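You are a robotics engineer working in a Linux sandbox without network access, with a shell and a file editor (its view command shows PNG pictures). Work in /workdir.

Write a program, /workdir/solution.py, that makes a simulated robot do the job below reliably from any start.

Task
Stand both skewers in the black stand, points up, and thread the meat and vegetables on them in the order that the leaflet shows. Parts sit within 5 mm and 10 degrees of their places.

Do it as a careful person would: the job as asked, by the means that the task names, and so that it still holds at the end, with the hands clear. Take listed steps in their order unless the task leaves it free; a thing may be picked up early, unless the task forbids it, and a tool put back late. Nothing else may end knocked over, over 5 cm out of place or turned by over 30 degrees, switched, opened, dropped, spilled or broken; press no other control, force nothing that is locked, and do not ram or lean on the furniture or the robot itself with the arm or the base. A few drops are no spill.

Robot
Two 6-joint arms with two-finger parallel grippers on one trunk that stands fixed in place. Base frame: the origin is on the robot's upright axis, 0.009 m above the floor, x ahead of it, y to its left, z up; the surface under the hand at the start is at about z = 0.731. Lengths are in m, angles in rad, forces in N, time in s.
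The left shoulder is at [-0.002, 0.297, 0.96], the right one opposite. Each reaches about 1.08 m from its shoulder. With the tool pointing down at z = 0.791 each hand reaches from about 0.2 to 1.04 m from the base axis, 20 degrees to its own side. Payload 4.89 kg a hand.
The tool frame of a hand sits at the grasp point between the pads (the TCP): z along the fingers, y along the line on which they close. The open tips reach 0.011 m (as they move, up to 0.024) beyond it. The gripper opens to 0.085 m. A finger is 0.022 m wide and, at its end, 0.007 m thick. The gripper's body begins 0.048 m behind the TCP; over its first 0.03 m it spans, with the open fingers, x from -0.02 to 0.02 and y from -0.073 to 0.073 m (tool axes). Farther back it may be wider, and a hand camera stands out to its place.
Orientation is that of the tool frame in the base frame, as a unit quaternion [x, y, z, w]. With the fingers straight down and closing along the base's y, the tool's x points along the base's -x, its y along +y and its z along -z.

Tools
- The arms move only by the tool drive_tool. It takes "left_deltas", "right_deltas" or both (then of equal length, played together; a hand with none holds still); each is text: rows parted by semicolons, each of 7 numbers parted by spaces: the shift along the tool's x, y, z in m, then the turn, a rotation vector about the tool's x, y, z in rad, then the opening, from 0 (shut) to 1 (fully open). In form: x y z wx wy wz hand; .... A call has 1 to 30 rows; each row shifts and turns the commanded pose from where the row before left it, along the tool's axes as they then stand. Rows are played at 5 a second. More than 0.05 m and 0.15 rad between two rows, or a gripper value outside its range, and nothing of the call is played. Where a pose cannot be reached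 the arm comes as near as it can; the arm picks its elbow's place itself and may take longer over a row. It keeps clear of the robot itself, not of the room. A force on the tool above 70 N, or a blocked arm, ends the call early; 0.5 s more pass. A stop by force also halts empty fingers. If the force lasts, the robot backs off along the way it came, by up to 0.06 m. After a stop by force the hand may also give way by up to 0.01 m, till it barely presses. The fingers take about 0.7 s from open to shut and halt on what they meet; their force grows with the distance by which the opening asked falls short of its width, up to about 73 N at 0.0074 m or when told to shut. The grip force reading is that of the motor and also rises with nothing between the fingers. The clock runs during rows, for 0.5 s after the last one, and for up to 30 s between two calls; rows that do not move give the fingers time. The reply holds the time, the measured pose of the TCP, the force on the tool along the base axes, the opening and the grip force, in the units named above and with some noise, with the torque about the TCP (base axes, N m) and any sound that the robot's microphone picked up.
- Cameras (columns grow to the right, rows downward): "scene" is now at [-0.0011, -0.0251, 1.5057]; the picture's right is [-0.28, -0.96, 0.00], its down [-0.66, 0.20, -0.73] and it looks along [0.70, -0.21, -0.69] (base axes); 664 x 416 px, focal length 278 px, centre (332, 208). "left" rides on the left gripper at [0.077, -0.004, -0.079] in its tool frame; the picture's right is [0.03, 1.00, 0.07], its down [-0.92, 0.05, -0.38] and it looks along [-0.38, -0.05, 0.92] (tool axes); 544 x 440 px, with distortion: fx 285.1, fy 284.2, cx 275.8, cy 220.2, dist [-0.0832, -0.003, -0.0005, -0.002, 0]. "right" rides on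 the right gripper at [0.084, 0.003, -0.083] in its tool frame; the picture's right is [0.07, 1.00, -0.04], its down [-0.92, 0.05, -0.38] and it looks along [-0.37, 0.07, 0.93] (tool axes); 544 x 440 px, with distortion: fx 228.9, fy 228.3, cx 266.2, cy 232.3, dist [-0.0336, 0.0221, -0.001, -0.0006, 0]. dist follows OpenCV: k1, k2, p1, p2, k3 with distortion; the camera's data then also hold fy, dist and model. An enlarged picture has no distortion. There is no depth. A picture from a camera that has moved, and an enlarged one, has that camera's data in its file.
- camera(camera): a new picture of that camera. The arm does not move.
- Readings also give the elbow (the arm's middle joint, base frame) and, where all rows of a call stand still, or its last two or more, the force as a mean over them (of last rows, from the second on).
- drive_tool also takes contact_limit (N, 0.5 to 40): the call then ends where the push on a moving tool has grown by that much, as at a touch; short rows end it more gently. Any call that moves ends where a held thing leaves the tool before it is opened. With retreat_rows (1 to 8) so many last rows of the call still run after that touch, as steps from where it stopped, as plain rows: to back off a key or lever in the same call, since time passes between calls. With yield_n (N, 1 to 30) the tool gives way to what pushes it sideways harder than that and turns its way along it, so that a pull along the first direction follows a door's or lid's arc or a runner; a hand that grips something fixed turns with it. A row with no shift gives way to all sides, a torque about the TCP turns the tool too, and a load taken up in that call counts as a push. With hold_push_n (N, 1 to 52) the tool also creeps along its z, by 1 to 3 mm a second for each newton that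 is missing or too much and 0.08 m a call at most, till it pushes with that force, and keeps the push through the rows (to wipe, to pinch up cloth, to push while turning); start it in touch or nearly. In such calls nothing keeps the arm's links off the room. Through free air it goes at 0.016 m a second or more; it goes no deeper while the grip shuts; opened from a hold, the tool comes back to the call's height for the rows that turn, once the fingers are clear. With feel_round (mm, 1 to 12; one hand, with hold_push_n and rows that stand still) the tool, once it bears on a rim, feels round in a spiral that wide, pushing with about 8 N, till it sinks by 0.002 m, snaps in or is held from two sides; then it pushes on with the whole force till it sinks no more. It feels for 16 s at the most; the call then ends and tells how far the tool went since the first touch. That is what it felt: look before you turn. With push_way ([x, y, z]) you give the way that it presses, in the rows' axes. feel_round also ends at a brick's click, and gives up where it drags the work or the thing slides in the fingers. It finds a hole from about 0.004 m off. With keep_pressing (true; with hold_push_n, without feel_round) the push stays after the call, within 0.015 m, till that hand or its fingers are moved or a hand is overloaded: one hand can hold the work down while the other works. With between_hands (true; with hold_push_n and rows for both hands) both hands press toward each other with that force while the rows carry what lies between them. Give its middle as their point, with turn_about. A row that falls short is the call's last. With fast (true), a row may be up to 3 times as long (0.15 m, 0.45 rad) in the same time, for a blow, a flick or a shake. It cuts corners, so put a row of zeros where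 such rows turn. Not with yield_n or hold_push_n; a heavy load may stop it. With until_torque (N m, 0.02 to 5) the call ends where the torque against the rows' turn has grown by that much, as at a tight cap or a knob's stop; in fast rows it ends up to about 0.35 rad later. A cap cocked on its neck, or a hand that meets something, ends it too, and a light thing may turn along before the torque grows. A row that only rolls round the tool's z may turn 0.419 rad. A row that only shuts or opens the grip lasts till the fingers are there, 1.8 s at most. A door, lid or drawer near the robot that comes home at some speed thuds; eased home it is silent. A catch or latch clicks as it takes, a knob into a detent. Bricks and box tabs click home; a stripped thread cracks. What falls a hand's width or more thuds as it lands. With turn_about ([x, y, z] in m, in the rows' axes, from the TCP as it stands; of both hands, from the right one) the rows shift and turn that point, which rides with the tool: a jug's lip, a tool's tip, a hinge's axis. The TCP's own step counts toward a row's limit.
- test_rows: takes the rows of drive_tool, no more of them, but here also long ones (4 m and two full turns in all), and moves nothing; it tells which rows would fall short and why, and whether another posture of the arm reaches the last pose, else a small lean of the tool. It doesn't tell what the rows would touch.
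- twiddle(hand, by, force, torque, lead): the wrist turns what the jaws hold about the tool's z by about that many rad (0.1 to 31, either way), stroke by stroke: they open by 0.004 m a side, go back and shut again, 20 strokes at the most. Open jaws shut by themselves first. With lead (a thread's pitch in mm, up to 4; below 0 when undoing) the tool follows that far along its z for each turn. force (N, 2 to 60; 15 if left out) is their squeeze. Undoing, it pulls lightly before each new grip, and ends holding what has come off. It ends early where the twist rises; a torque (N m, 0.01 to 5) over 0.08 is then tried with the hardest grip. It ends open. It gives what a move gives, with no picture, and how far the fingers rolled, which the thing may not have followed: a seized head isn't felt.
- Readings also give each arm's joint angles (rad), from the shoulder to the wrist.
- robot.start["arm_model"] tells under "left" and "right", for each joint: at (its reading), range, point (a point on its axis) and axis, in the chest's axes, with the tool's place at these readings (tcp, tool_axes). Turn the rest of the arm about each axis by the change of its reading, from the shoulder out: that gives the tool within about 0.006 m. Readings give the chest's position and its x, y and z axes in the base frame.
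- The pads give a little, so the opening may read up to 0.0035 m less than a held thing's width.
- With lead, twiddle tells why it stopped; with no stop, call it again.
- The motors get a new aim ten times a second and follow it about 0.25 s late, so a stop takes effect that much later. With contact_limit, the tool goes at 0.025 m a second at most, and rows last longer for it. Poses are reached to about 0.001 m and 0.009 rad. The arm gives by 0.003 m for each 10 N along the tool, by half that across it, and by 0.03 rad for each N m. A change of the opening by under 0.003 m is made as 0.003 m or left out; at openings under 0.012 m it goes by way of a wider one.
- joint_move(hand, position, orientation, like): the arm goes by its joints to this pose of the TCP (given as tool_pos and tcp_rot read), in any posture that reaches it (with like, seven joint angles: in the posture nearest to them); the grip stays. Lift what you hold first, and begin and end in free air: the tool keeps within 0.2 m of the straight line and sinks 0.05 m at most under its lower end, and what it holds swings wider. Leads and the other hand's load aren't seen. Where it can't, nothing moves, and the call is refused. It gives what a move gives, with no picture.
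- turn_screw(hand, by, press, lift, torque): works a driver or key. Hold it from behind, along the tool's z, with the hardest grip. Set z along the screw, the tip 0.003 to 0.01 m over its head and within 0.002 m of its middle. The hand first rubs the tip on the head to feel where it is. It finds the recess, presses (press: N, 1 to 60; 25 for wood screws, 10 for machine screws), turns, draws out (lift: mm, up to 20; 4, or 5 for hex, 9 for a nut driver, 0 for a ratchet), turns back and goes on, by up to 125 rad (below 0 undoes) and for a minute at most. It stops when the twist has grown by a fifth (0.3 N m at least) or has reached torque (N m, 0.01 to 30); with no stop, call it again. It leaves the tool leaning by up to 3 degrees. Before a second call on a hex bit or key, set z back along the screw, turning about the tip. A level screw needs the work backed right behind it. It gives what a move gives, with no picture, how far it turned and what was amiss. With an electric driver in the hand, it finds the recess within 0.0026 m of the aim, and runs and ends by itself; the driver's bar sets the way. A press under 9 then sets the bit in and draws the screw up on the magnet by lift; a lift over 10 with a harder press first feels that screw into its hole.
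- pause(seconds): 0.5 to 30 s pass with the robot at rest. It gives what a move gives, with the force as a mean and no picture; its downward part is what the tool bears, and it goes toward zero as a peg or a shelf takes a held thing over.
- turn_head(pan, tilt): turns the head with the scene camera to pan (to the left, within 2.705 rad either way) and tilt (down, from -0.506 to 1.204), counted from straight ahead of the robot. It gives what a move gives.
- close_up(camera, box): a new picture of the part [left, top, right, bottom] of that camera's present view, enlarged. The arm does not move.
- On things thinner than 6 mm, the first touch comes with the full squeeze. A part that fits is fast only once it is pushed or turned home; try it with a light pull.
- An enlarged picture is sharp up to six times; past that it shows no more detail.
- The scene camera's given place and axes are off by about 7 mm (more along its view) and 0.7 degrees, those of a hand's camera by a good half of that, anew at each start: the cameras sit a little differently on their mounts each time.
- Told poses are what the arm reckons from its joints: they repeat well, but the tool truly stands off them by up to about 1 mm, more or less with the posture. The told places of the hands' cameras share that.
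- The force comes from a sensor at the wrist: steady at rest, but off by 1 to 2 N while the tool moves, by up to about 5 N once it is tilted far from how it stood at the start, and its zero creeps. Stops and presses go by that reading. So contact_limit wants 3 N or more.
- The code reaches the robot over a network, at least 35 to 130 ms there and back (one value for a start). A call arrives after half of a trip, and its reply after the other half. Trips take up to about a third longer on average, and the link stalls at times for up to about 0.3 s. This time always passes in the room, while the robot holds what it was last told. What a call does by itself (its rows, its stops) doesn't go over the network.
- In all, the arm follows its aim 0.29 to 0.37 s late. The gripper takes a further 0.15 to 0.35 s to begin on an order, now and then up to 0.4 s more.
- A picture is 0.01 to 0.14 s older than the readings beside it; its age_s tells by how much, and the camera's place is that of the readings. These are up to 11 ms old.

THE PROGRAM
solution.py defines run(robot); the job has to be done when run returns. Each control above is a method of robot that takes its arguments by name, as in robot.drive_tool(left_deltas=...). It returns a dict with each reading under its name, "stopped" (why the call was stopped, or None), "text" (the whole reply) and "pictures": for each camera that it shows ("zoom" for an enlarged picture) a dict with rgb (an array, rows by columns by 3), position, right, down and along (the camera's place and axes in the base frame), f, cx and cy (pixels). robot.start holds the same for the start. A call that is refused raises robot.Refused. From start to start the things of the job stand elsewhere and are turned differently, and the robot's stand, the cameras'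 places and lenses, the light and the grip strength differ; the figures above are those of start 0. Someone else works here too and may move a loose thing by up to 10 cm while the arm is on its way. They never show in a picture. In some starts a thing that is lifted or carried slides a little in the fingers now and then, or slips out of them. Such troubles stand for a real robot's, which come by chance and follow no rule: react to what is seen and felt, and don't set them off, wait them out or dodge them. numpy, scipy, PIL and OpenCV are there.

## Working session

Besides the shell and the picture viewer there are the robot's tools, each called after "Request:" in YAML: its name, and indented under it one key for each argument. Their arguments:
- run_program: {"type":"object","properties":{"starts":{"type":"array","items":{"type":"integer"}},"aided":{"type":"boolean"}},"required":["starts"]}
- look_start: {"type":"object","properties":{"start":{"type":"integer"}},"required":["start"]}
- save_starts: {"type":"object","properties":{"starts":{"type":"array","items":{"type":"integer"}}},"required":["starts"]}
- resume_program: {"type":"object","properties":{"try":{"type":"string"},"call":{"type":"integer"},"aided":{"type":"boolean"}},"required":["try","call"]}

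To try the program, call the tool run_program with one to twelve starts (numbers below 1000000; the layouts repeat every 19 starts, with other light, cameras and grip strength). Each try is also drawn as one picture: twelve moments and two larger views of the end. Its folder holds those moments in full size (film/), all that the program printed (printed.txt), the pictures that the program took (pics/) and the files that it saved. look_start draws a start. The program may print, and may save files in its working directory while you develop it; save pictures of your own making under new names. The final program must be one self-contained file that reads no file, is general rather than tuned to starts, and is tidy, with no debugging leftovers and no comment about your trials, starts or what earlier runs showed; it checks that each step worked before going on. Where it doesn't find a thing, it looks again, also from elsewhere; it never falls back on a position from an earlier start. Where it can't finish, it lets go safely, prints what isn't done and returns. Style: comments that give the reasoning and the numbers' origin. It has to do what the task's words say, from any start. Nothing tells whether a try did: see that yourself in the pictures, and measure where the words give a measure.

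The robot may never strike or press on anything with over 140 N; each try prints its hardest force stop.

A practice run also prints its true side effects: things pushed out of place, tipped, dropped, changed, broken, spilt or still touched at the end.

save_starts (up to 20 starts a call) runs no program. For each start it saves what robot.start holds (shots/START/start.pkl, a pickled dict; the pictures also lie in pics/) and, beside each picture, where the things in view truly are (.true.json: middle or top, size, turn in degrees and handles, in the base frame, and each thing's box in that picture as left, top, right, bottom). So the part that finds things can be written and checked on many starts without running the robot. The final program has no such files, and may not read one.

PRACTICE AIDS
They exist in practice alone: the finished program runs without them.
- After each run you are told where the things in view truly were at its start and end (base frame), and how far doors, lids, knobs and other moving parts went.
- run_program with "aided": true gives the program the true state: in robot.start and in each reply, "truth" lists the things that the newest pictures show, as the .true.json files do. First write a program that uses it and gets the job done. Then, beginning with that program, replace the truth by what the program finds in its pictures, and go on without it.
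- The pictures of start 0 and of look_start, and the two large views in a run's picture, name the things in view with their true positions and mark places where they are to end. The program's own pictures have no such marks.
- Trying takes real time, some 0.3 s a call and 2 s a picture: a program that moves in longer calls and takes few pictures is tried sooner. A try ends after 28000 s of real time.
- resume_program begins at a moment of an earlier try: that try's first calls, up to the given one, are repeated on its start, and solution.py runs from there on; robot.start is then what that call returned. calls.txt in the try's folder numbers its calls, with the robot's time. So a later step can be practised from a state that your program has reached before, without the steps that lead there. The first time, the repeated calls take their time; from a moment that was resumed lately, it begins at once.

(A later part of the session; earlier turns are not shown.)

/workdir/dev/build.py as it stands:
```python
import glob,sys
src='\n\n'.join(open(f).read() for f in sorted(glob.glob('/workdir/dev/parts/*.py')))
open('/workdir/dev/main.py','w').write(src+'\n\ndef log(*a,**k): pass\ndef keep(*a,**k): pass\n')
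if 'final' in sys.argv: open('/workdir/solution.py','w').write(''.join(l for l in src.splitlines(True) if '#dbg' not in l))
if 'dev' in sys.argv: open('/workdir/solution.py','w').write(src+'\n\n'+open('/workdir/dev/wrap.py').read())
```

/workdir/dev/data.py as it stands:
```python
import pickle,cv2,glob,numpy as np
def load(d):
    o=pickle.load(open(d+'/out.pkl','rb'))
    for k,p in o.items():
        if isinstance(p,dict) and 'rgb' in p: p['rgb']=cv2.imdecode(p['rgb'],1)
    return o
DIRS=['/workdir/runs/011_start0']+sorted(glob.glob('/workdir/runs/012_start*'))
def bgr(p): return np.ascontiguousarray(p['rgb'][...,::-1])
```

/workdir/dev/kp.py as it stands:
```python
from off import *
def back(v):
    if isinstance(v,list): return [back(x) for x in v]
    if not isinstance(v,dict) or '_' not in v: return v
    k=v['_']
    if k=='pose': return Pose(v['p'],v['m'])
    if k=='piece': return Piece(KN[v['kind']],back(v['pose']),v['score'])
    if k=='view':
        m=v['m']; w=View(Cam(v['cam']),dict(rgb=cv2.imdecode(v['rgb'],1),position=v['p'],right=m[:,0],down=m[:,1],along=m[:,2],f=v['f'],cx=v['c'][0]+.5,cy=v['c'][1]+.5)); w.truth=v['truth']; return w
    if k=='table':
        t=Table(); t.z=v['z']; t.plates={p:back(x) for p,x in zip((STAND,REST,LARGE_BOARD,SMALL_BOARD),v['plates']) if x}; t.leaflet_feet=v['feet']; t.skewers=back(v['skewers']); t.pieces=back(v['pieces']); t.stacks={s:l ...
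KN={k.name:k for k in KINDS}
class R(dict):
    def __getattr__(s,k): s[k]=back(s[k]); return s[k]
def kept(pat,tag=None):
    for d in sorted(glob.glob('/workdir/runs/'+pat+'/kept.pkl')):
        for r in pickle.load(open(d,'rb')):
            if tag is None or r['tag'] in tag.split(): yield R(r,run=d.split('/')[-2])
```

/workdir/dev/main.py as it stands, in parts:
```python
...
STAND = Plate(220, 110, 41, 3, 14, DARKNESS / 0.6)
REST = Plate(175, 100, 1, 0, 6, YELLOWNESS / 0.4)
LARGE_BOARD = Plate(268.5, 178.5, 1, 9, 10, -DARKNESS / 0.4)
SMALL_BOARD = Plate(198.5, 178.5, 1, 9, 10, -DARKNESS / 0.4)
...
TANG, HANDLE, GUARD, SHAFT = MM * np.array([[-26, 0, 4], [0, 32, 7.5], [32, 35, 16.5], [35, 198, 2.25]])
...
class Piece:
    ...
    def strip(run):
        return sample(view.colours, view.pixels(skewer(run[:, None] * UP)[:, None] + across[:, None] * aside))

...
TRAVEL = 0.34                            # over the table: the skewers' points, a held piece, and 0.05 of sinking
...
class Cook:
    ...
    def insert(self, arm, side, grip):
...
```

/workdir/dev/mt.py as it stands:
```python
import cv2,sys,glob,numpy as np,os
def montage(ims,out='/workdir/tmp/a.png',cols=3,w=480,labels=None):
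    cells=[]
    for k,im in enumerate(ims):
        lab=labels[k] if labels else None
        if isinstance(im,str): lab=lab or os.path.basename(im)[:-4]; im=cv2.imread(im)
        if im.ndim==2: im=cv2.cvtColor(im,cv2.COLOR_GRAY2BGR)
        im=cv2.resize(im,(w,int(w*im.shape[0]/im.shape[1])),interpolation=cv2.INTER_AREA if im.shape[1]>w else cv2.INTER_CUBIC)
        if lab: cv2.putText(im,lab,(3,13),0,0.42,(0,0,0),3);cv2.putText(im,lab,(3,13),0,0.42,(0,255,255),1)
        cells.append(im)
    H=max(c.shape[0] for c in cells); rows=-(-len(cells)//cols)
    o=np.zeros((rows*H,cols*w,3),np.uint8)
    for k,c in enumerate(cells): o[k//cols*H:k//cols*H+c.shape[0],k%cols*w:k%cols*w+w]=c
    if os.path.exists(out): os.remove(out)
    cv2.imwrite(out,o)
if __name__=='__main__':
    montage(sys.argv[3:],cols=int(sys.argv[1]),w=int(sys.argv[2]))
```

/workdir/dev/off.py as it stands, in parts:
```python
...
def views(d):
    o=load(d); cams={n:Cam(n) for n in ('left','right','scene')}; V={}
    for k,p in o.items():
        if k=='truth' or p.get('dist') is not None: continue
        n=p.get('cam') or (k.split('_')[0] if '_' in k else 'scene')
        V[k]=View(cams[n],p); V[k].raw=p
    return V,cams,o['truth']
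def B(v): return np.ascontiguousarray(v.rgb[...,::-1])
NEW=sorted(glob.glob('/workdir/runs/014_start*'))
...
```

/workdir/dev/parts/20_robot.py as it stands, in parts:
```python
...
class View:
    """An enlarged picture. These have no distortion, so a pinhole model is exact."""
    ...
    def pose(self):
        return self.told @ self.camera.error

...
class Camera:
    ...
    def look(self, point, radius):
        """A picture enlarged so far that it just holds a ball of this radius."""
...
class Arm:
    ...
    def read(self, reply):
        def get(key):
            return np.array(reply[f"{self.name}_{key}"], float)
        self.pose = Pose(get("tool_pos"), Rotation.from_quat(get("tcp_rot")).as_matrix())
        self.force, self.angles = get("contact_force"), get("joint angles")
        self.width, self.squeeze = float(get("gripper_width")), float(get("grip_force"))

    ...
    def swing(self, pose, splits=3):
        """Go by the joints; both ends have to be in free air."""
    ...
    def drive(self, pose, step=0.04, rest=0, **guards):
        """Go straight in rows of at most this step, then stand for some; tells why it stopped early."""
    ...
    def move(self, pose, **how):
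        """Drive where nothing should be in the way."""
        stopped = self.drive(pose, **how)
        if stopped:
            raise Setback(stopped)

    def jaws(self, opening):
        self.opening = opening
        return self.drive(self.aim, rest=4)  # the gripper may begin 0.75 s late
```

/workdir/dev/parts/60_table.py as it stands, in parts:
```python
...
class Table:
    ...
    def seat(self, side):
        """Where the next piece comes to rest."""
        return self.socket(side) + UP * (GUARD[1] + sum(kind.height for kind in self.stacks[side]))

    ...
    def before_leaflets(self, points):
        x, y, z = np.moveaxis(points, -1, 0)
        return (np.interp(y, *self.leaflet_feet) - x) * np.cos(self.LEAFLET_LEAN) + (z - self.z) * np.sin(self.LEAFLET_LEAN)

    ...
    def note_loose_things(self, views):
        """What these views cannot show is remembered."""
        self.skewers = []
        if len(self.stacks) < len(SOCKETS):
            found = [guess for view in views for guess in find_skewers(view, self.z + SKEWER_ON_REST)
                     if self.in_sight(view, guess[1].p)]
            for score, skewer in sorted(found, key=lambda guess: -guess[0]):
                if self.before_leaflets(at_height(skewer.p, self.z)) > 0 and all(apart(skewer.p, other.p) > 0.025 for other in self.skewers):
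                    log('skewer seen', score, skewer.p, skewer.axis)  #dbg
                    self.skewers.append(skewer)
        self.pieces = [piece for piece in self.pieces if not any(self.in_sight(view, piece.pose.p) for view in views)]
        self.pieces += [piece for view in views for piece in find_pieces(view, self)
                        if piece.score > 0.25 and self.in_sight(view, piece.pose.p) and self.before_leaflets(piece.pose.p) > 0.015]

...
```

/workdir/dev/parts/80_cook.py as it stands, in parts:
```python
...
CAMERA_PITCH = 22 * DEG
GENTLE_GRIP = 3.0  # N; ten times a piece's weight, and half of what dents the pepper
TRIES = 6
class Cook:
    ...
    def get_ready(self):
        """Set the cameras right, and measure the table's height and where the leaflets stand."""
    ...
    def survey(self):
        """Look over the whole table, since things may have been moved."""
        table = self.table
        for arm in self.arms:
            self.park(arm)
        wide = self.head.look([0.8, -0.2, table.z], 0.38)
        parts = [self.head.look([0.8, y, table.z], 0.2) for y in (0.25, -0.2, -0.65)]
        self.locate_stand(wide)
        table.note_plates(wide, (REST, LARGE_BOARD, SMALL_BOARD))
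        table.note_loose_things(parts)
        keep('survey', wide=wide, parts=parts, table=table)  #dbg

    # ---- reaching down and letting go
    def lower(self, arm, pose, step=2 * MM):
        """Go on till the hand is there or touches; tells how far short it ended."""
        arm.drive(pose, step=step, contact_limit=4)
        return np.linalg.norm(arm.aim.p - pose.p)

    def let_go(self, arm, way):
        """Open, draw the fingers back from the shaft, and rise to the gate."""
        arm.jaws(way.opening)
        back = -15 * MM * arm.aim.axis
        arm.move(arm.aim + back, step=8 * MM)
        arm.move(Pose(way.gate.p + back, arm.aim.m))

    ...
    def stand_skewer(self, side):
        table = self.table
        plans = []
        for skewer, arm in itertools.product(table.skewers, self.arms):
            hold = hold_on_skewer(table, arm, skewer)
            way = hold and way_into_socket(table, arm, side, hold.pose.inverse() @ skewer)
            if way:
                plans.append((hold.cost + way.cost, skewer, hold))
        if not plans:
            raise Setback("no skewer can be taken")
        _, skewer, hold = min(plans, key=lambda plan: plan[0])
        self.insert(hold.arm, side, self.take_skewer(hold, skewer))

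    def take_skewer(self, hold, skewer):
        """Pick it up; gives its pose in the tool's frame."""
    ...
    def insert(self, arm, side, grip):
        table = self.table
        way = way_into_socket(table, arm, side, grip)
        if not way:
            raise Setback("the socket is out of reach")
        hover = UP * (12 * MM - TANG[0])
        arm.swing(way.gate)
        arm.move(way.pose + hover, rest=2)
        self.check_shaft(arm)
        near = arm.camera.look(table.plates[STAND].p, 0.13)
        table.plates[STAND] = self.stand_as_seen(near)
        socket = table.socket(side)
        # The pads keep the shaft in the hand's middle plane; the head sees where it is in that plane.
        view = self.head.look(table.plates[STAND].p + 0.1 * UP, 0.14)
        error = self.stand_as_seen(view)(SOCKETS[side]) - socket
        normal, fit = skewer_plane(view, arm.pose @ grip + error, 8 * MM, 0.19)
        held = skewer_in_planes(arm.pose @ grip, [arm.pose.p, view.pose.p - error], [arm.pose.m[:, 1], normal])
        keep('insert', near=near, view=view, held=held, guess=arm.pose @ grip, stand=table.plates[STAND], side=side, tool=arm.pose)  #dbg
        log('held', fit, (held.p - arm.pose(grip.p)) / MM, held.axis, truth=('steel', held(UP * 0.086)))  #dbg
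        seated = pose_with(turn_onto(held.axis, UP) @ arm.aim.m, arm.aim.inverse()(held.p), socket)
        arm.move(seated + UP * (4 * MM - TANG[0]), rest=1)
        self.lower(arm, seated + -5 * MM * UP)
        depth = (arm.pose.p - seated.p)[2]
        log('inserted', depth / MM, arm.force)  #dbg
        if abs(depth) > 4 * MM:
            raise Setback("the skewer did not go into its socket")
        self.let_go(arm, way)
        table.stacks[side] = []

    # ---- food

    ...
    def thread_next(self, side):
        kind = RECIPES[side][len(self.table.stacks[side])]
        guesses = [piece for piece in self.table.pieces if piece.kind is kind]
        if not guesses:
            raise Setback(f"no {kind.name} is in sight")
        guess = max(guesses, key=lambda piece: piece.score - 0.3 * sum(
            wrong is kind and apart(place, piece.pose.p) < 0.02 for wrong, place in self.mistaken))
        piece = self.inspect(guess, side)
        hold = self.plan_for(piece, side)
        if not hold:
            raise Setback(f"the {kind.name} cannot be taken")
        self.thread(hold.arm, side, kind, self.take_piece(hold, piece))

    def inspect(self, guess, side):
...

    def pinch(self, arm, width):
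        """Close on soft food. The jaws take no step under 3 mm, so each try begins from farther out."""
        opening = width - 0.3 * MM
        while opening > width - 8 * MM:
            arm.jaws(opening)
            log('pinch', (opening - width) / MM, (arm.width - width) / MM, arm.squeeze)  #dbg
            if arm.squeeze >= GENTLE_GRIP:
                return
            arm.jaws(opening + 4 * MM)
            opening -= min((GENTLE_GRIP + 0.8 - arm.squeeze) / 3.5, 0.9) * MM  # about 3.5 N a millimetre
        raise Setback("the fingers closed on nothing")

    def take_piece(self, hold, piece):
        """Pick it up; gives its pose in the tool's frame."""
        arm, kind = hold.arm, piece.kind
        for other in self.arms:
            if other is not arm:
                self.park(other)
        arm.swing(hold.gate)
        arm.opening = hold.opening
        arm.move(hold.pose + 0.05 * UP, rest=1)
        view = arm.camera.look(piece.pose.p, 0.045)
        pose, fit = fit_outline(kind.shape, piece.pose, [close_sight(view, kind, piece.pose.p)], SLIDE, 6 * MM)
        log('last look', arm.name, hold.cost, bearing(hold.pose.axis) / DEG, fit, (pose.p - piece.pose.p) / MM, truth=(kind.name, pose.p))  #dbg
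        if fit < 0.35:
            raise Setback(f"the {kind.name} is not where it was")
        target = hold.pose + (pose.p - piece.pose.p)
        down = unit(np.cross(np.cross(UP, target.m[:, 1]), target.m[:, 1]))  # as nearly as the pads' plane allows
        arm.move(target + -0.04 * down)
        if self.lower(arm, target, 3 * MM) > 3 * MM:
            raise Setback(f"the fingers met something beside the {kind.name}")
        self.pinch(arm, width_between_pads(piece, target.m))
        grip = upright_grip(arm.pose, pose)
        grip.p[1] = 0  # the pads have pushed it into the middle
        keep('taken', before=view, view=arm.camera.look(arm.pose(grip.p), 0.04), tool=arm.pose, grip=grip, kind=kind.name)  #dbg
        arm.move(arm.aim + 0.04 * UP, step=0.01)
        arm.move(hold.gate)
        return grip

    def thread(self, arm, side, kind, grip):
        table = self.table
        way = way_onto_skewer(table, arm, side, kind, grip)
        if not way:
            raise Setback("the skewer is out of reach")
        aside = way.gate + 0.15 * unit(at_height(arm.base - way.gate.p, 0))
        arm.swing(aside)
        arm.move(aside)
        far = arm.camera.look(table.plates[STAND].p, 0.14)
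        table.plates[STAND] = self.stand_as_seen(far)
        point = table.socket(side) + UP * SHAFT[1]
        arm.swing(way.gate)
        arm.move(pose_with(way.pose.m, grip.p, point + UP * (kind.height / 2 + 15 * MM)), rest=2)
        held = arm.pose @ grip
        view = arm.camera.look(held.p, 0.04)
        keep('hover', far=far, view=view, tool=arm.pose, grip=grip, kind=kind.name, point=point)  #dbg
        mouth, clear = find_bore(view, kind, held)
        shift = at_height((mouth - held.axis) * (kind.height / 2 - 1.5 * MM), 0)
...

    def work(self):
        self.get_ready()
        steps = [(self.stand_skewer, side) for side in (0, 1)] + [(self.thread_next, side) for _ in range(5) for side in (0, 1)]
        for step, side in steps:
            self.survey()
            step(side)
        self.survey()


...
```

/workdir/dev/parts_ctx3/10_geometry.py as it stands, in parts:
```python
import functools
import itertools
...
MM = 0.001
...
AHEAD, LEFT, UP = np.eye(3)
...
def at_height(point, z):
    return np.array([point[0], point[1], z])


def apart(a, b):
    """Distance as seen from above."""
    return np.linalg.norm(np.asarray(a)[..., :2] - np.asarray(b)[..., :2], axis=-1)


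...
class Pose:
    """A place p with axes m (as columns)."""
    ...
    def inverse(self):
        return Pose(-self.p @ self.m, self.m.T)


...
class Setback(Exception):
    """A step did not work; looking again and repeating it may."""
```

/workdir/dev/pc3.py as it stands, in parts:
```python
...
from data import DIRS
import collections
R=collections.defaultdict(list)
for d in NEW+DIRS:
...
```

```bash
cd /workdir && cat > dev/gp.py <<'E'
import glob,re,numpy as np
import cv2
blocks=[]
for f in sorted(glob.glob('runs/022_start*/o.txt')):
    for l in open(f):
        if not l.startswith(' '): blocks.append((l.strip(),[])); continue
        blocks[-1][1].append([(float(a),float(b),float(c),bool(d)) for a,b,c,d in re.findall(r'(-?[\d.]+):(-?[\d.]+)/([\d.]+)(!?)',l)])
im=np.full((4*220,4*330,3),255,np.uint8)
for k,(n,seqs) in enumerate(blocks[:16]):
    ox,oy=k%4*330,k//4*220
    cv2.putText(im,n,(ox+5,oy+15),0,.5,(0,0,0))
    for F in range(6): cv2.line(im,(ox,oy+210-F*38),(ox+320,oy+210-F*38),(220,220,220))
    for d in np.arange(-2.5,.6,.5): cv2.line(im,(int(ox+260+d*100),oy+20),(int(ox+260+d*100),oy+210),(220,220,220))
    for s in seqs:
        for j,(a,b,c,d) in enumerate(s):
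            cv2.circle(im,(int(ox+260+a*100),int(oy+210-c*38)),6 if d else 3,[(255,0,0),(0,160,0),(0,0,255),(0,0,0)][min(j,3)],-1)
cv2.imwrite('tmp/a.png',im)
E
rm -f tmp/a.png; python dev/gp.py
```

```text
(no output)
```

View /workdir/tmp/a.png

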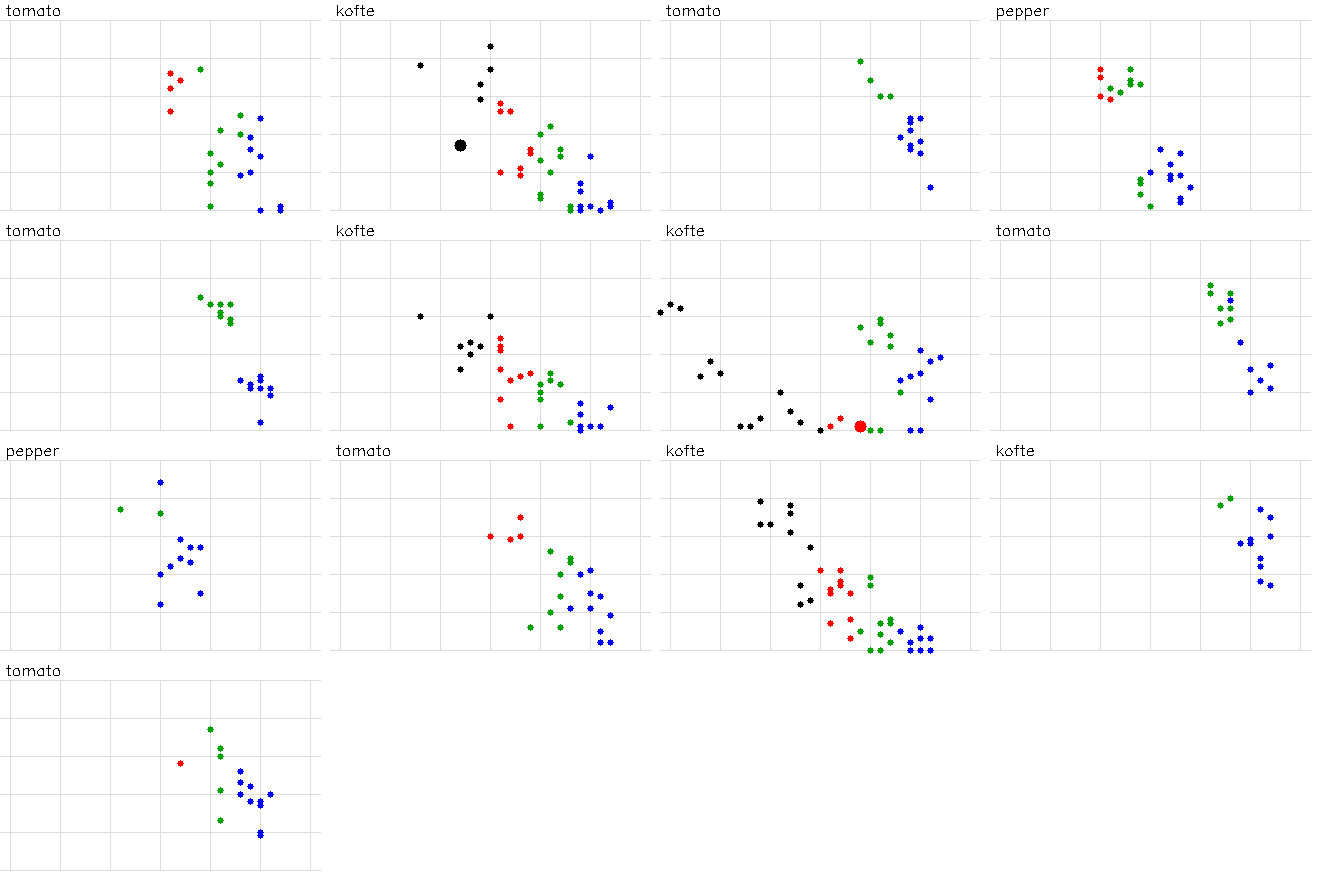

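```bash
cd /workdir && cat dev/off.py; ls runs/017_start0 runs/017_start0/film | head -40; python - <<'E'
import sys; sys.path.insert(0,'dev')
from kp import *
from mt import montage
ims=[];lab=[]
for r in kept('017*','taken hover'):
    ims.append(r.view.rgb[...,::-1].copy()); lab.append(r['tag']+' '+r['kind'])
print(r.view.truth[:3])
montage(ims,cols=6,w=250,labels=lab)
E
```

```text
import pickle,glob,sys,time
from main import *
from data import load
from mt import montage
np.set_printoptions(precision=2,suppress=True,linewidth=200)
class Cam:
    def __init__(s,name): s.name=name; s.error=Pose(np.zeros(3)); s.arm=None if name=='scene' else name
def views(d):
    o=load(d); cams={n:Cam(n) for n in ('left','right','scene')}; V={}
    for k,p in o.items():
        if k=='truth' or p.get('dist') is not None: continue
        n=p.get('cam') or (k.split('_')[0] if '_' in k else 'scene')
        V[k]=View(cams[n],p); V[k].raw=p
    return V,cams,o['truth']
def B(v): return np.ascontiguousarray(v.rgb[...,::-1])
NEW=sorted(glob.glob('/workdir/runs/014_start*'))
def cviews(d):
    V,cams,T=views(d); E=pickle.load(open('/workdir/dev/cal.pkl','rb')).get(d)
    if E:
        for n,c in cams.items(): c.error=Pose(*E[n])
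    return V,cams,T
def rectv(v,O,a,b,lim,s,gamma=1,grid=0):
    uu=lim[0]+np.arange(int((lim[1]-lim[0])*s))/s; vv=lim[3]-np.arange(int((lim[3]-lim[2])*s))/s
    X=O+uu[None,:,None]*a*MM+vv[:,None,None]*b*MM; uv=v.pixels(X).astype(np.float32)
    im=(255*(cv2.remap(B(v),uv[...,0],uv[...,1],cv2.INTER_CUBIC)/255.)**gamma).astype(np.uint8)
    if grid:
      for u in range(-500,501,grid):
        x=int((u-lim[0])*s); cv2.putText(im,str(u),(x-10,12),0,0.33,(0,255,255))
        for w in range(-500,501,grid):
            y=int((lim[3]-w)*s); cv2.circle(im,(x,y),1,(0,0,255),-1); cv2.putText(im,str(w),(0,y+4),0,0.33,(0,255,255))
    return im
def tz(T): return min(t['foot_top_z'][0] for t in T if t['tilt']==0)
def kind_of(t): return next((k for k in KINDS if k.name in t['name']),None)
def overlay(v,X,half,items,size=220,gamma=1):
    "crop about point X with outlines of point clouds"
    u=v.pixels(X); s=size/(2*half*v.scale(X)); A=np.array([[s,0,size/2-s*u[0]],[0,s,size/2-s*u[1]]])
    im=(255*(cv2.warpAffine(B(v),A,(size,size),flags=cv2.INTER_CUBIC)/255.)**gamma).astype(np.uint8)
    for pts,col in zip(items,itertools.cycle([(255,255,0),(0,255,0),(255,0,255)])):
        for p in v.pixels(outline(v,pts,36)[0] if len(pts)>3 else pts): cv2.circle(im,tuple(np.rint((A[:,:2]@p+A[:,2])*8).astype(int).tolist()),7,col,-1,cv2.LINE_AA,3)
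    return im
runs/017_start0:
calls.txt
film
film.png
kept.pkl
pics
printed.txt
solution.py

runs/017_start0/film:
00_0s.png
01_27s.png
02_65s.png
03_92s.png
04_136s.png
05_171s.png
06_259s.png
07_328s.png
08_460s.png
09_570s.png
10_743s.png
11_798s.png
[{'name': 'skewer stand', 'centre': [0.874, -0.188, 0.749], 'size': [0.22, 0.11, 0.036], 'yaw': -102.0, 'tilt': 0, 'foot_top_z': [0.731, 0.767]}, {'name': 'steel skewer', 'centre': [0.885, -0.134, 0.853], 'size': [0.033, 0.033, 0.224], 'yaw': 71.0, 'tilt': 0, 'foot_top_z': [0.741, 0.965]}, {'name': 'steel skewer', 'centre': [0.862, -0.242, 0.853], 'size': [0.033, 0.033, 0.224], 'yaw': 64.0, 'tilt': 0, 'foot_top_z': [0.741, 0.965]}]
```

View /workdir/tmp/a.png

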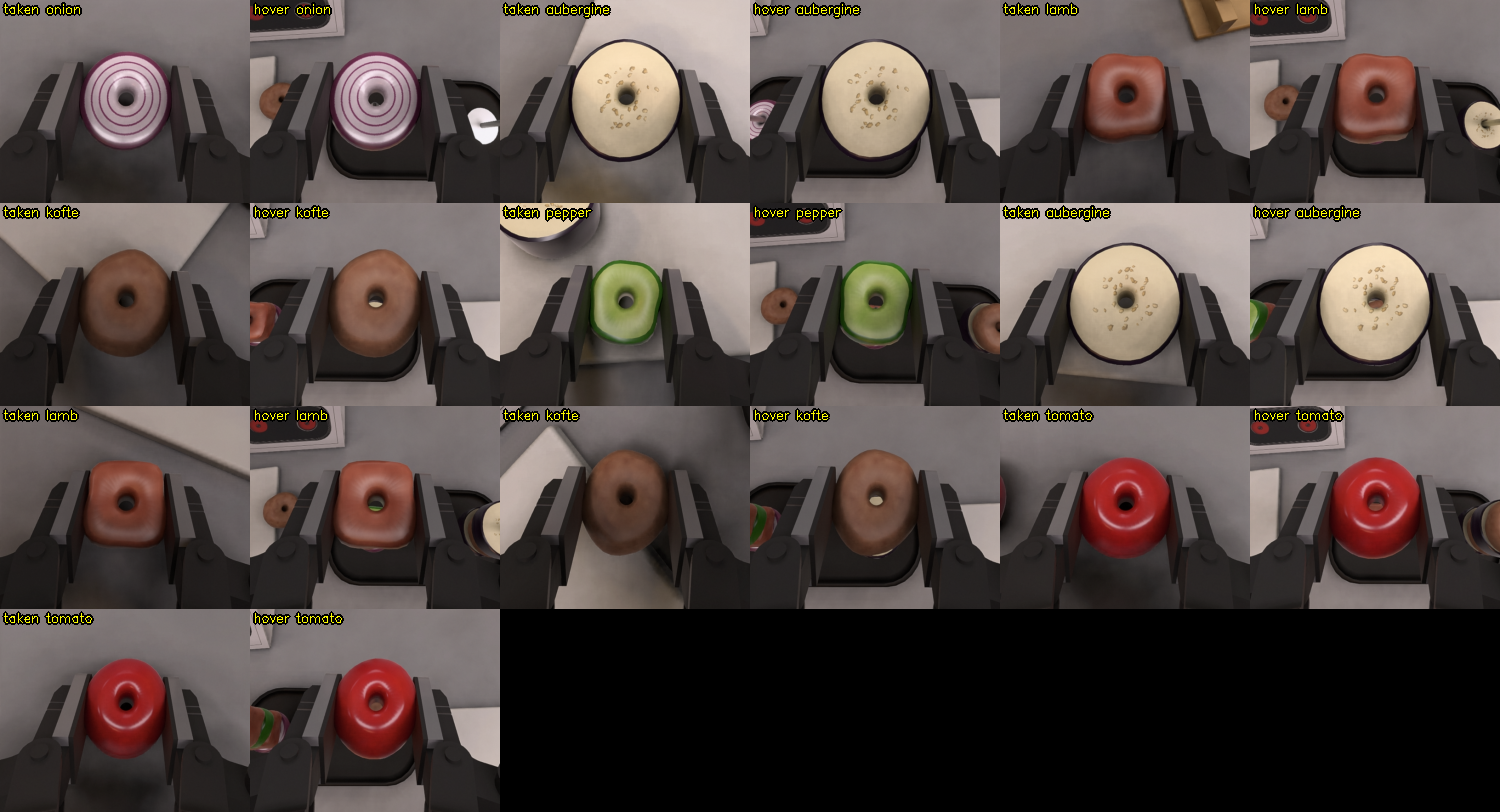

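```bash
cd /workdir && python - <<'E'
import sys; sys.path.insert(0,'dev')
from kp import *
V,c,T=views(NEW[0])
montage([B(V['cards']),'runs/017_start0/film/11_798s.png'],cols=2,w=760)
E
ls runs/0*/ | grep -i -E 'leaf|card' | head
```

```text
(no output)
```

View /workdir/tmp/a.png

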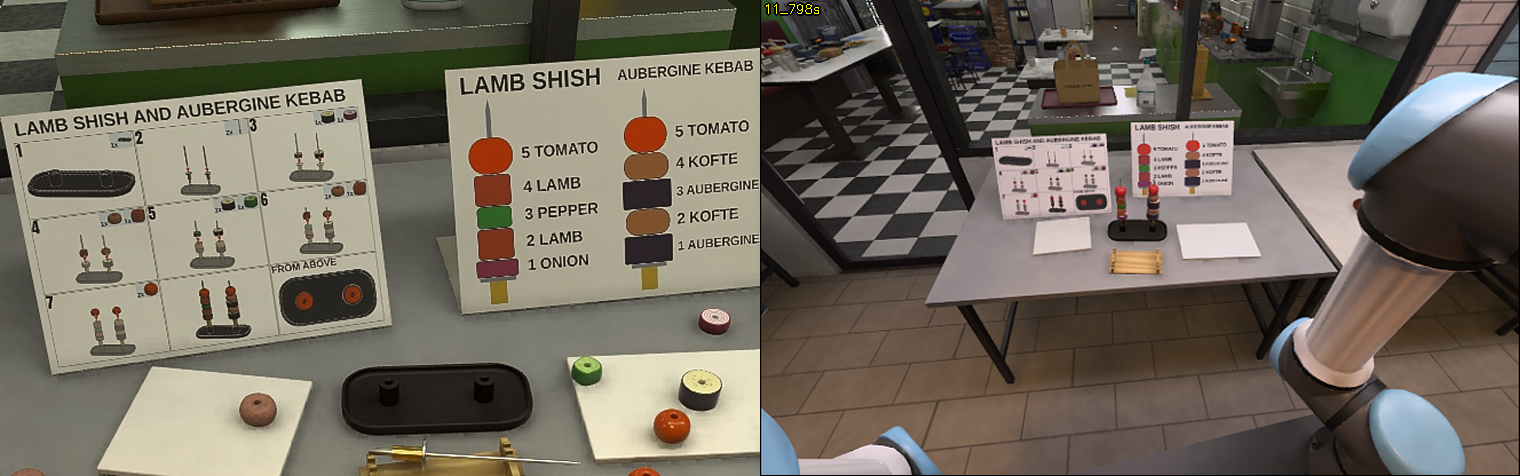

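View /workdir/runs/017_start0/film.png

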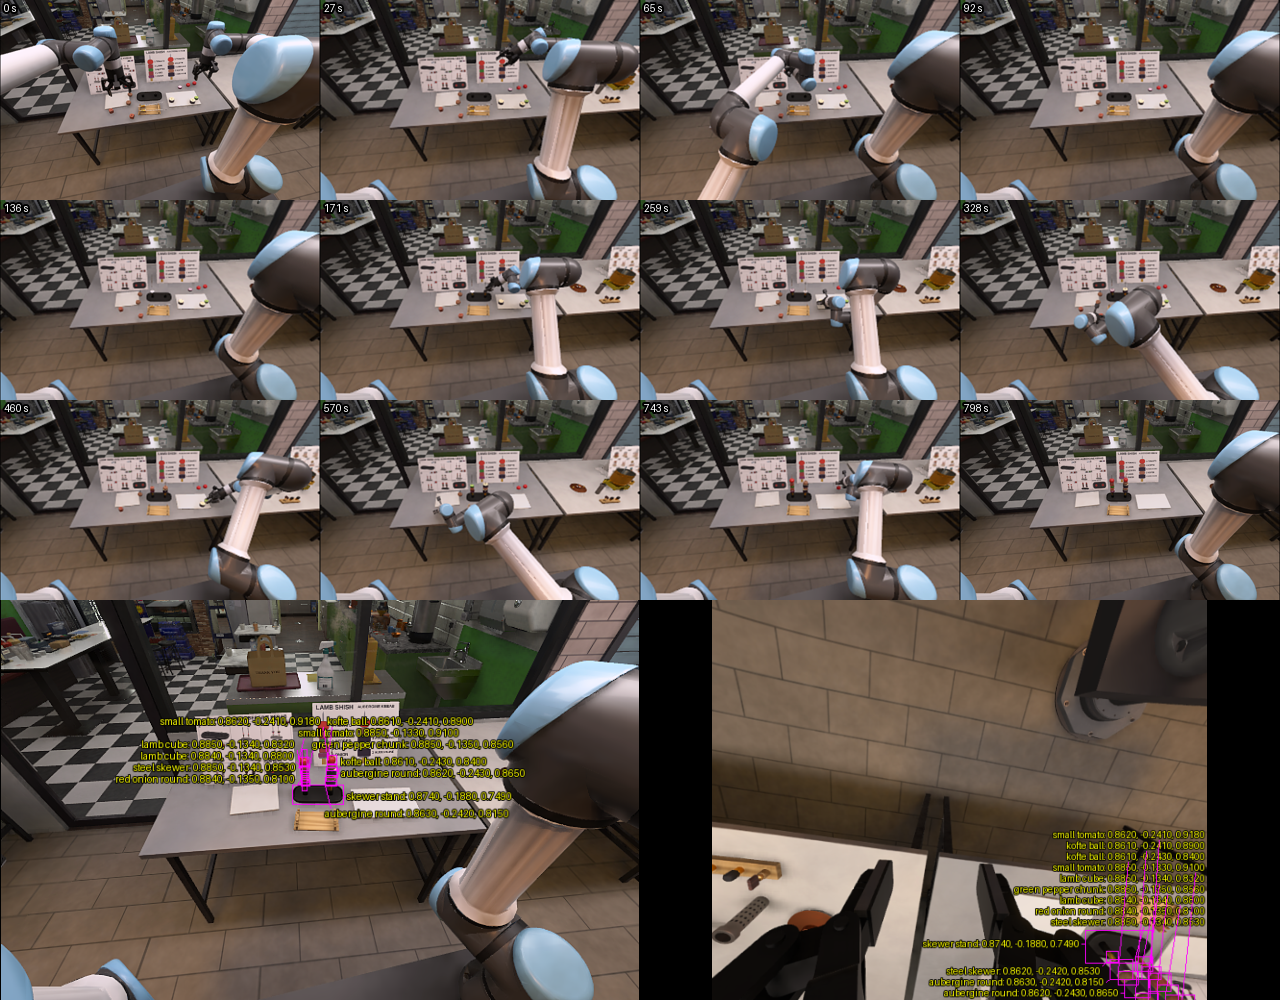

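```bash
cd /workdir && cat >> dev/gp.py <<'E'
# residual stats
res=[];sl=[]
for n,seqs in blocks:
    if any(x[3] for s in seqs for x in s): seqs=seqs[:[any(x[3] for x in s) for s in seqs].index(True)]
    P=np.array([x[:3] for s in seqs for x in s])
    Q=P[P[:,2]>0.5]
    A=np.c_[Q[:,1],np.ones(len(Q))]; c=np.linalg.lstsq(A,Q[:,2],rcond=None)[0]
    print(n,'F vs measured width slope %.1f res %.2f'%(c[0],(A@c-Q[:,2]).std()), 'w-asked by F', [ (round((P[m,1]-P[m,0]).mean(),2),round((P[m,1]-P[m,0]).std(),2)) for m in (P[:,2]<.5,(P[:,2]>=.5)&(P[:,2]<2),P[:,2]>=2) if m.any()])
rng=np.random.default_rng(0)
def sim(goal,big,small,touch=.6,k=3.5,sig=.22,N=40000):
    F=[];n=[]
    for _ in range(N):
        x=-0.6-rng.random(); c=0; mx=0
        while 1:
            f=max(0,k*(x+rng.uniform(-1,1)*sig*1.2+rng.normal()*sig*.7)); r=max(0,f+rng.normal()*.3); c+=1; mx=max(mx,f)
            if r>=goal: break
            x+=small if r>touch else big
        F.append(f); n.append(c)
    F=np.array(F); print(goal,big,small,'n %.1f'%np.mean(n),'F pct',np.percentile(F,[.1,5,50,95,99.9]).round(1),'>4: %.4f >4.4: %.4f'%((F>4).mean(),(F>4.4).mean()))
sim(2,.4,.4);sim(2,.4,.2);sim(2,.3,.1);sim(1.7,.4,.2);sim(1.7,.3,.1);sim(1.5,.3,.1);sim(1.7,.25,.1);sim(1.7,.25,.05);sim(1.7,.2,.05)
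E
python dev/gp.py | sed 's/np.float64//g'
```

```text
tomato F vs measured width slope -3.9 res 0.54 w-asked by F [((0.52), (0.13)), ((0.37), (0.29)), ((0.38), (0.33))]
kofte F vs measured width slope -3.3 res 0.78 w-asked by F [((0.53), (0.24)), ((0.68), (0.27)), ((0.9), (0.19))]
tomato F vs measured width slope -3.0 res 0.47 w-asked by F [((0.58), (0.11)), ((0.5), (0.18))]
pepper F vs measured width slope -0.7 res 1.19 w-asked by F [((0.48), (0.18)), ((0.45), (0.16)), ((0.93), (0.14))]
tomato F vs measured width slope -5.0 res 0.19 w-asked by F [((0.7), (0.0)), ((0.71), (0.1)), ((0.71), (0.09))]
kofte F vs measured width slope -1.9 res 0.45 w-asked by F [((0.48), (0.23)), ((0.54), (0.36)), ((0.79), (0.27))]
kofte F vs measured width slope -2.4 res 0.45 w-asked by F [((0.62), (0.11)), ((0.73), (0.2))]
tomato F vs measured width slope -4.7 res 0.36 w-asked by F [((0.99), (0.08)), ((0.95), (0.09))]
pepper F vs measured width slope -3.4 res 0.58 w-asked by F [((0.7), (0.2)), ((0.51), (0.27))]
tomato F vs measured width slope -2.5 res 0.47 w-asked by F [((0.35), (0.25)), ((0.46), (0.22)), ((0.21), (0.31))]
kofte F vs measured width slope -3.4 res 0.53 w-asked by F [((0.23), (0.36)), ((0.29), (0.34)), ((0.44), (0.21))]
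kofte F vs measured width slope -2.8 res 0.50 w-asked by F [((0.95), (0.05)), ((0.77), (0.23))]
tomato F vs measured width slope -2.0 res 0.39 w-asked by F [((0.58), (0.25)), ((0.35), (0.16))]
2 0.4 0.4 n 5.6 F pct [1.4 1.9 2.9 4.5 6. ] >4: 0.1261 >4.4: 0.0620
2 0.4 0.2 n 6.0 F pct [1.3 1.8 2.7 4.  5.3] >4: 0.0521 >4.4: 0.0194
2 0.3 0.1 n 7.8 F pct [1.3 1.8 2.5 3.7 4.8] >4: 0.0206 >4.4: 0.0050
1.7 0.4 0.2 n 5.7 F pct [1.  1.6 2.4 3.8 5.2] >4: 0.0306 >4.4: 0.0109
1.7 0.3 0.1 n 7.2 F pct [1.  1.5 2.3 3.5 4.6] >4: 0.0117 >4.4: 0.0029
1.5 0.3 0.1 n 6.9 F pct [0.8 1.3 2.1 3.3 4.5] >4: 0.0080 >4.4: 0.0018
1.7 0.25 0.1 n 8.2 F pct [1.  1.5 2.2 3.4 4.5] >4: 0.0082 >4.4: 0.0014
1.7 0.25 0.05 n 8.5 F pct [0.9 1.5 2.2 3.3 4.4] >4: 0.0051 >4.4: 0.0010
1.7 0.2 0.05 n 10.0 F pct [0.9 1.4 2.1 3.2 4.3] >4: 0.0034 >4.4: 0.0007
```

```bash
cd /workdir && cp -r dev/parts dev/parts_ctx4 && python - <<'E'
import re
p='dev/parts/80_cook.py'; s=open(p).read()
s=s.replace("GENTLE_GRIP = 3.0  # N; ten times a piece's weight, and half of what dents the pepper","GENTLE_GRIP = 1.7  # N; five times a piece's weight")
a=s.index("    def pinch("); b=s.index("    def take_piece(")
s=s[:a]+'''    def pinch(self, arm, width):
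        """Close on soft food by feel.

        It gives a millimetre under 4 N, and past that the jaws press with 20 N and crush it. So the
        opening shrinks by tenths; as the jaws take no step under 3 mm, each try begins from farther out.
        """
        opening = width + 0.8 * MM
        while opening > width - 6 * MM:
            if not arm.jaws(opening, rest=0) and arm.squeeze >= GENTLE_GRIP:
                log('pinched', (opening - width) / MM, (arm.width - width) / MM, arm.squeeze)  #dbg
                return
            log('  pinch', (opening - width) / MM, (arm.width - width) / MM, arm.squeeze)  #dbg
            opening -= 0.1 * MM if arm.squeeze > GENTLE_GRIP / 3 else 0.3 * MM
            arm.jaws(width + 8 * MM, rest=0)
        raise Setback("the fingers closed on nothing")

'''+s[b:]
s=s.replace('''        far = arm.camera.look(table.plates[STAND].p, 0.14)
''','''        keep('carried', view=arm.camera.look(arm.pose(grip.p), 0.04), tool=arm.pose, grip=grip, kind=kind.name)  #dbg
        far = arm.camera.look(table.plates[STAND].p, 0.14)
''')
s=s.replace('''        keep('survey', wide=wide, parts=parts, table=table)  #dbg
''','''        keep('survey', wide=wide, parts=parts, table=table, stack=self.head.look(table.plates[STAND].p + 0.1 * UP, 0.13))  #dbg
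''')
s=s.replace('''        self.let_go(arm, way)
        table.stacks[side].append(kind)
''','''        self.let_go(arm, way)
        table.stacks[side].append(kind)
        keep('after', view=arm.camera.look(table.seat(side), 0.05), kind=kind.name, seat=table.seat(side))  #dbg
''')
s=s.replace('''        self.insert(hold.arm, side, self.take_skewer(hold, skewer))
''','''        grip = self.take_skewer(hold, skewer)
        self.deliver(hold, lambda: self.insert(hold.arm, side, grip))
''')
s=s.replace('''        self.thread(hold.arm, side, kind, self.take_piece(hold, piece))
''','''        grip = self.take_piece(hold, piece)
        self.deliver(hold, lambda: self.thread(hold.arm, side, kind, grip))
''')
a=s.index("    def work(")
s=s[:a]+'''    def deliver(self, hold, step):
        arm = hold.arm
        try:
            step()
        except Setback:
            arm.move(Pose(at_height(arm.aim.p, self.table.z + TRAVEL + 0.03), arm.aim.m), rest=3)
            if arm.squeeze > 0.7 and arm.width > 2.5 * MM:
                arm.swing(hold.gate)
                arm.move(hold.pose + 0.05 * UP)
                self.lower(arm, hold.pose)
                self.let_go(arm, hold)
            raise

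    def work(self):
        self.get_ready()
        stacks, setbacks = self.table.stacks, collections.Counter()
        while True:
            self.survey()
            steps = sorted((len(stacks[side]) if side in stacks else -1, side) for side in (0, 1))
            steps = [step for step in steps if step[0] < 5 and setbacks[step] < 4]
            if not steps:
                return
            layer, side = steps[0]
            try:
                (self.stand_skewer if layer < 0 else self.thread_next)(side)
            except Setback as setback:
                log('! SETBACK', layer, side, setback)  #dbg
                setbacks[layer, side] += 1
                for arm in self.arms:
                    arm.jaws(min(arm.width + 8 * MM, arm.FULLY_OPEN))


def run(robot):
    Cook(robot).work()
'''
open(p,'w').write(s)
p='dev/parts/20_robot.py'; s=open(p).read()
s=s.replace('''    def jaws(self, opening):
        self.opening = opening
        return self.drive(self.aim, rest=4)  # the gripper may begin 0.75 s late''','''    def jaws(self, opening, rest=4):
        self.opening = opening
        return self.drive(self.aim, rest=rest)  # the gripper may begin 0.75 s late''')
open(p,'w').write(s)
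p='dev/parts/10_geometry.py'; s=open(p).read()
s=s.replace("import functools","import collections\nimport functools",1)
open(p,'w').write(s)
p='dev/parts/60_table.py'; s=open(p).read()
s=s.replace('''                if self.before_leaflets(at_height(skewer.p, self.z)) > 0 and all(apart(skewer.p, other.p) > 0.025 for other in self.skewers):
''','''                # The rest's wood can pass for brass, and a shaft that crosses it for another skewer.
                twice = any(apart(other.inverse()(skewer([UP * GUARD[1], UP * 0.12])), UP).max() < 12 * MM
                            for other in self.skewers)
                if not twice and self.before_leaflets(at_height(skewer.p, self.z)) > 0:
''')
open(p,'w').write(s)
E
cat > dev/wrap.py <<'E'
# ======== dev wrapper
import pickle, time, traceback
np.set_printoptions(precision=3, suppress=True, linewidth=200)
_S = dict(t=0, truth=[], kept=[], seen=[], out=None, tools={})
def _fmt(v):
    if isinstance(v, (float, np.floating)): return '%.3g' % v
    if isinstance(v, np.ndarray): return str(v.round(1 if np.abs(v).max() > 1.5 else 3))
    if isinstance(v, (list, tuple)): return '(' + ' '.join(map(_fmt, v)) + ')'
    return str(v)
def log(*a, truth=None):
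    s = ''
    if truth:
        c = [t for t in _S['truth'] if truth[0] in t['name']]
        if c:
            t = min(c, key=lambda t: np.linalg.norm(truth[1] - t['centre'])); s = '| err %s tilt %s' % (((truth[1] - t['centre']) / MM).round(1), t.get('tilt'))
    line = ' '.join(['%6.1f' % _S['t'], *map(_fmt, a), s])
    if _S['out'] is None: _S['out'] = open('log.txt', 'w')
    print(line, file=_S['out'], flush=True)
    if str(a[0]).startswith('!'): print(line[:110])
def _plain(v):
    if isinstance(v, View): return dict(_='view', rgb=cv2.imencode('.png', v.rgb)[1], p=v.pose.p, m=v.pose.m, f=v.f, c=v.centre, cam=v.camera.name, truth=getattr(v, 'truth', None))
    if isinstance(v, Pose): return dict(_='pose', p=v.p.copy(), m=v.m.copy())
    if isinstance(v, Piece): return dict(_='piece', kind=v.kind.name, pose=_plain(v.pose), score=v.score)
    if isinstance(v, Table): return dict(_='table', z=v.z, plates=[_plain(v.plates.get(p)) for p in (STAND, REST, LARGE_BOARD, SMALL_BOARD)], feet=v.leaflet_feet, skewers=_plain(getattr(v, 'skewers', [])), pieces=_plain(v.pieces), stacks={k: len(s) for k, s in v.stacks.items()})
    if isinstance(v, (list, tuple)): return [_plain(x) for x in v]
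    return v
def keep(tag, **k): _S['kept'].append(dict(tag=tag, t=_S['t'], **{n: _plain(v) for n, v in k.items()}))
_init = View.__init__
def _init2(self, *a): _init(self, *a); self.truth = _S['truth']
View.__init__ = _init2
_run = run
def _fault(robot, name, k): pass
def run(robot):
    trace = []
    class Spy:
        start = robot.start; Refused = robot.Refused
        def __getattr__(s, name):
            def call(**k):
                _fault(robot, name, k)
                r = getattr(robot, name)(**k)
                _S['t'] = r.get('time_s', _S['t'])
                if name in ('close_up', 'camera'): _S['truth'] = r.get('truth') or []
                trace.append(dict(call=name, t=_S['t'], args=k, **{n: v for n, v in r.items() if n not in ('pictures', 'text')}))
                extra = [l[:130] for l in r['text'].split('\n') if l and not l.startswith(('left', 'right', 'chest', 'head', 'time')) and 'changed by as much' not in l]
                if extra and name != 'close_up': log('   >', name, *extra)
                return r
            return call
    t0 = time.time()
    try: _run(Spy())
    except Exception: print(traceback.format_exc()[-700:])
    log('! end; real', time.time() - t0, 'cpu', time.process_time())
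    pickle.dump(_S['kept'], open('kept.pkl', 'wb'))
    pickle.dump(trace, open('trace.pkl', 'wb'))
E
python dev/build.py dev && python -c "import ast;ast.parse(open('solution.py').read())"; du -sh runs/017_start0 runs; df -h /workdir | tail -1
```

```text
84M	runs/017_start0
599M	runs
/dev/vda        252G  2.2G   79G   3% /
```

Request:
run_program:
  starts: [102,106]
  aided: true

```text
start 102: the program ran to its end; ended at 69 s after 52 calls; force stops 0; side effects: none; picture: runs/023_start102/film.png
truly, at the start (base frame, m): skewer stand middle [0.935, -0.131, 0.752], turned -98.0 degrees; steel skewer middle [0.68, -0.128, 0.761], turned -160.0 degrees; steel skewer middle [0.738, -0.137, 0.761], turned 180.0 degrees; red onion round middle [0.736, -0.519, 0.742], turned -67.0 degrees; lamb cube middle [0.933, -0.506, 0.758], turned 81.0 degrees; green pepper chunk middle [0.81, -0.223, 0.744], turned 171.0 degrees; lamb cube middle [0.9, 0.233, 0.758], turned -85.0 degrees; small tomato middle [0.733, -0.369, 0.75], turned -119.0 degrees; aubergine round middle [0.919, -0.608, 0.747], turned -46.0 degrees; kofte ball middle [0.769, 0.028, 0.746], turned -150.0 degrees; aubergine round middle [0.85, -0.404, 0.757], turned 18.0 degrees; kofte ball middle [0.72, 0.107, 0.746], turned 42.0 degrees; small tomato middle [0.823, 0.146, 0.76], turned -29.0 degrees; skewer rest middle [0.704, -0.11, 0.749], turned -88.0 degrees; meat board middle [0.903, 0.155, 0.739], turned -87.0 degrees; vegetable board middle [0.886, -0.399, 0.739], turned -92.0 degrees
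truly, at the end (base frame, m): skewer stand middle [0.935, -0.131, 0.752], turned -98.0 degrees; steel skewer middle [0.68, -0.128, 0.761], turned -160.0 degrees; steel skewer middle [0.738, -0.137, 0.761], turned 180.0 degrees; red onion round middle [0.736, -0.519, 0.742], turned -67.0 degrees; lamb cube middle [0.933, -0.506, 0.758], turned 81.0 degrees; green pepper chunk middle [0.81, -0.223, 0.744], turned 171.0 degrees; lamb cube middle [0.9, 0.233, 0.758], turned -85.0 degrees; small tomato middle [0.733, -0.369, 0.75], turned -119.0 degrees; aubergine round middle [0.919, -0.608, 0.747], turned -46.0 degrees; kofte ball middle [0.769, 0.028, 0.746], turned -150.0 degrees; aubergine round middle [0.85, -0.404, 0.757], turned 18.0 degrees; kofte ball middle [0.72, 0.107, 0.746], turned 42.0 degrees; small tomato middle [0.823, 0.146, 0.76], turned -29.0 degrees; skewer rest middle [0.704, -0.11, 0.749], turned -88.0 degrees; meat board middle [0.903, 0.155, 0.739], turned -87.0 degrees
w in self.setting_views(arm)]
                                                        ~~~~~~~~~~~~~~~~~~^^^^^
  File "solution.py", line 997, in setting_views
    arm.swing(pose)
    ~~~~~~~~~^^^^^^
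  File "solution.py", line 318, in swing
    self.swing(pose, splits - 1)
    ~~~~~~~~~~^^^^^^^^^^^^^^^^^^
  File "solution.py", line 318, in swing
    self.swing(pose, splits - 1)
    ~~~~~~~~~~^^^^^^^^^^^^^^^^^^
  File "solution.py", line 318, in swing
    self.swing(pose, splits - 1)
    ~~~~~~~~~~^^^^^^^^^^^^^^^^^^
  File "solution.py", line 313, in swing
    raise Setback(f"a move was refused: {refusal}") from None
<run_path>.Setback: a move was refused: it found no way there; nothing moved

  68.5 ! end; real 46.6 cpu 0.621

start 106: the program ran to its end; ended at 940 s after 639 calls; force stops 0; side effects: st tomato2 broken; st tomato1 broken; picture: runs/023_start106/film.png
truly, at the start (base frame, m): skewer stand middle [0.872, -0.002, 0.762], turned -75.0 degrees; steel skewer middle [0.66, -0.064, 0.771], turned -160.0 degrees; steel skewer middle [0.718, -0.049, 0.771], turned -160.0 degrees; red onion round middle [0.693, -0.223, 0.752], turned 72.0 degrees; lamb cube middle [0.946, 0.333, 0.758], turned 93.0 degrees; green pepper chunk middle [0.738, -0.27, 0.76], turned 77.0 degrees; lamb cube middle [0.674, 0.126, 0.758], turned -137.0 degrees; small tomato middle [0.984, -0.215, 0.76], turned 22.0 degrees; aubergine round middle [0.859, -0.362, 0.767], turned 17.0 degrees; kofte ball middle [0.707, 0.308, 0.761], turned 74.0 degrees; aubergine round middle [0.704, -0.502, 0.757], turned 53.0 degrees; kofte ball middle [0.775, 0.367, 0.761], turned -47.0 degrees; small tomato middle [0.679, -0.301, 0.76], turned 39.0 degrees; skewer rest middle [0.683, -0.033, 0.759], turned -75.0 degrees; vegetable board middle [0.865, -0.34, 0.749], turned -78.0 degrees; meat board middle [0.84, 0.272, 0.749], turned -64.0 degrees
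truly, at the end (base frame, m): skewer stand middle [0.872, -0.002, 0.762], turned -75.0 degrees; steel skewer middle [0.857, 0.051, 0.866], turned 79.0 degrees; steel skewer middle [0.886, -0.055, 0.866], turned 77.0 degrees; red onion round middle [0.857, 0.052, 0.823], turned 141.0 degrees; lamb cube middle [0.858, 0.051, 0.845], turned 116.0 degrees; green pepper chunk middle [0.738, -0.27, 0.76], turned 77.0 degrees; lamb cube middle [0.674, 0.126, 0.758], turned -137.0 degrees; small tomato middle [0.984, -0.215, 0.76], turned 22.0 degrees; aubergine round middle [0.887, -0.055, 0.828], turned 38.0 degrees; kofte ball middle [0.886, -0.055, 0.853], turned -142.0 degrees; aubergine round middle [0.887, -0.054, 0.878], turned 65.0 degrees; kofte ball middle [0.885, -0.054, 0.903], turned -133.0 degrees; small tomato middle [0.679, -0.299, 0.76], turned 39.0 degrees
 483.1 ! SETBACK 2 0 the pepper cannot be taken 
 502.8 ! SETBACK 2 0 the pepper cannot be taken 
 519.9 ! SETBACK 2 0 the pepper cannot be taken 
 540.3 ! SETBACK 2 0 the pepper cannot be taken 
 780.9 ! SETBACK 4 1 the fingers closed on nothing 
 883.8 ! SETBACK 4 1 the fingers closed on nothing 
 907.3 ! SETBACK 4 1 no tomato is where one seemed to be 
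 928.7 ! SETBACK 4 1 no tomato is where one seemed to be 
 938.7 ! end; real 673 cpu 29.8
```

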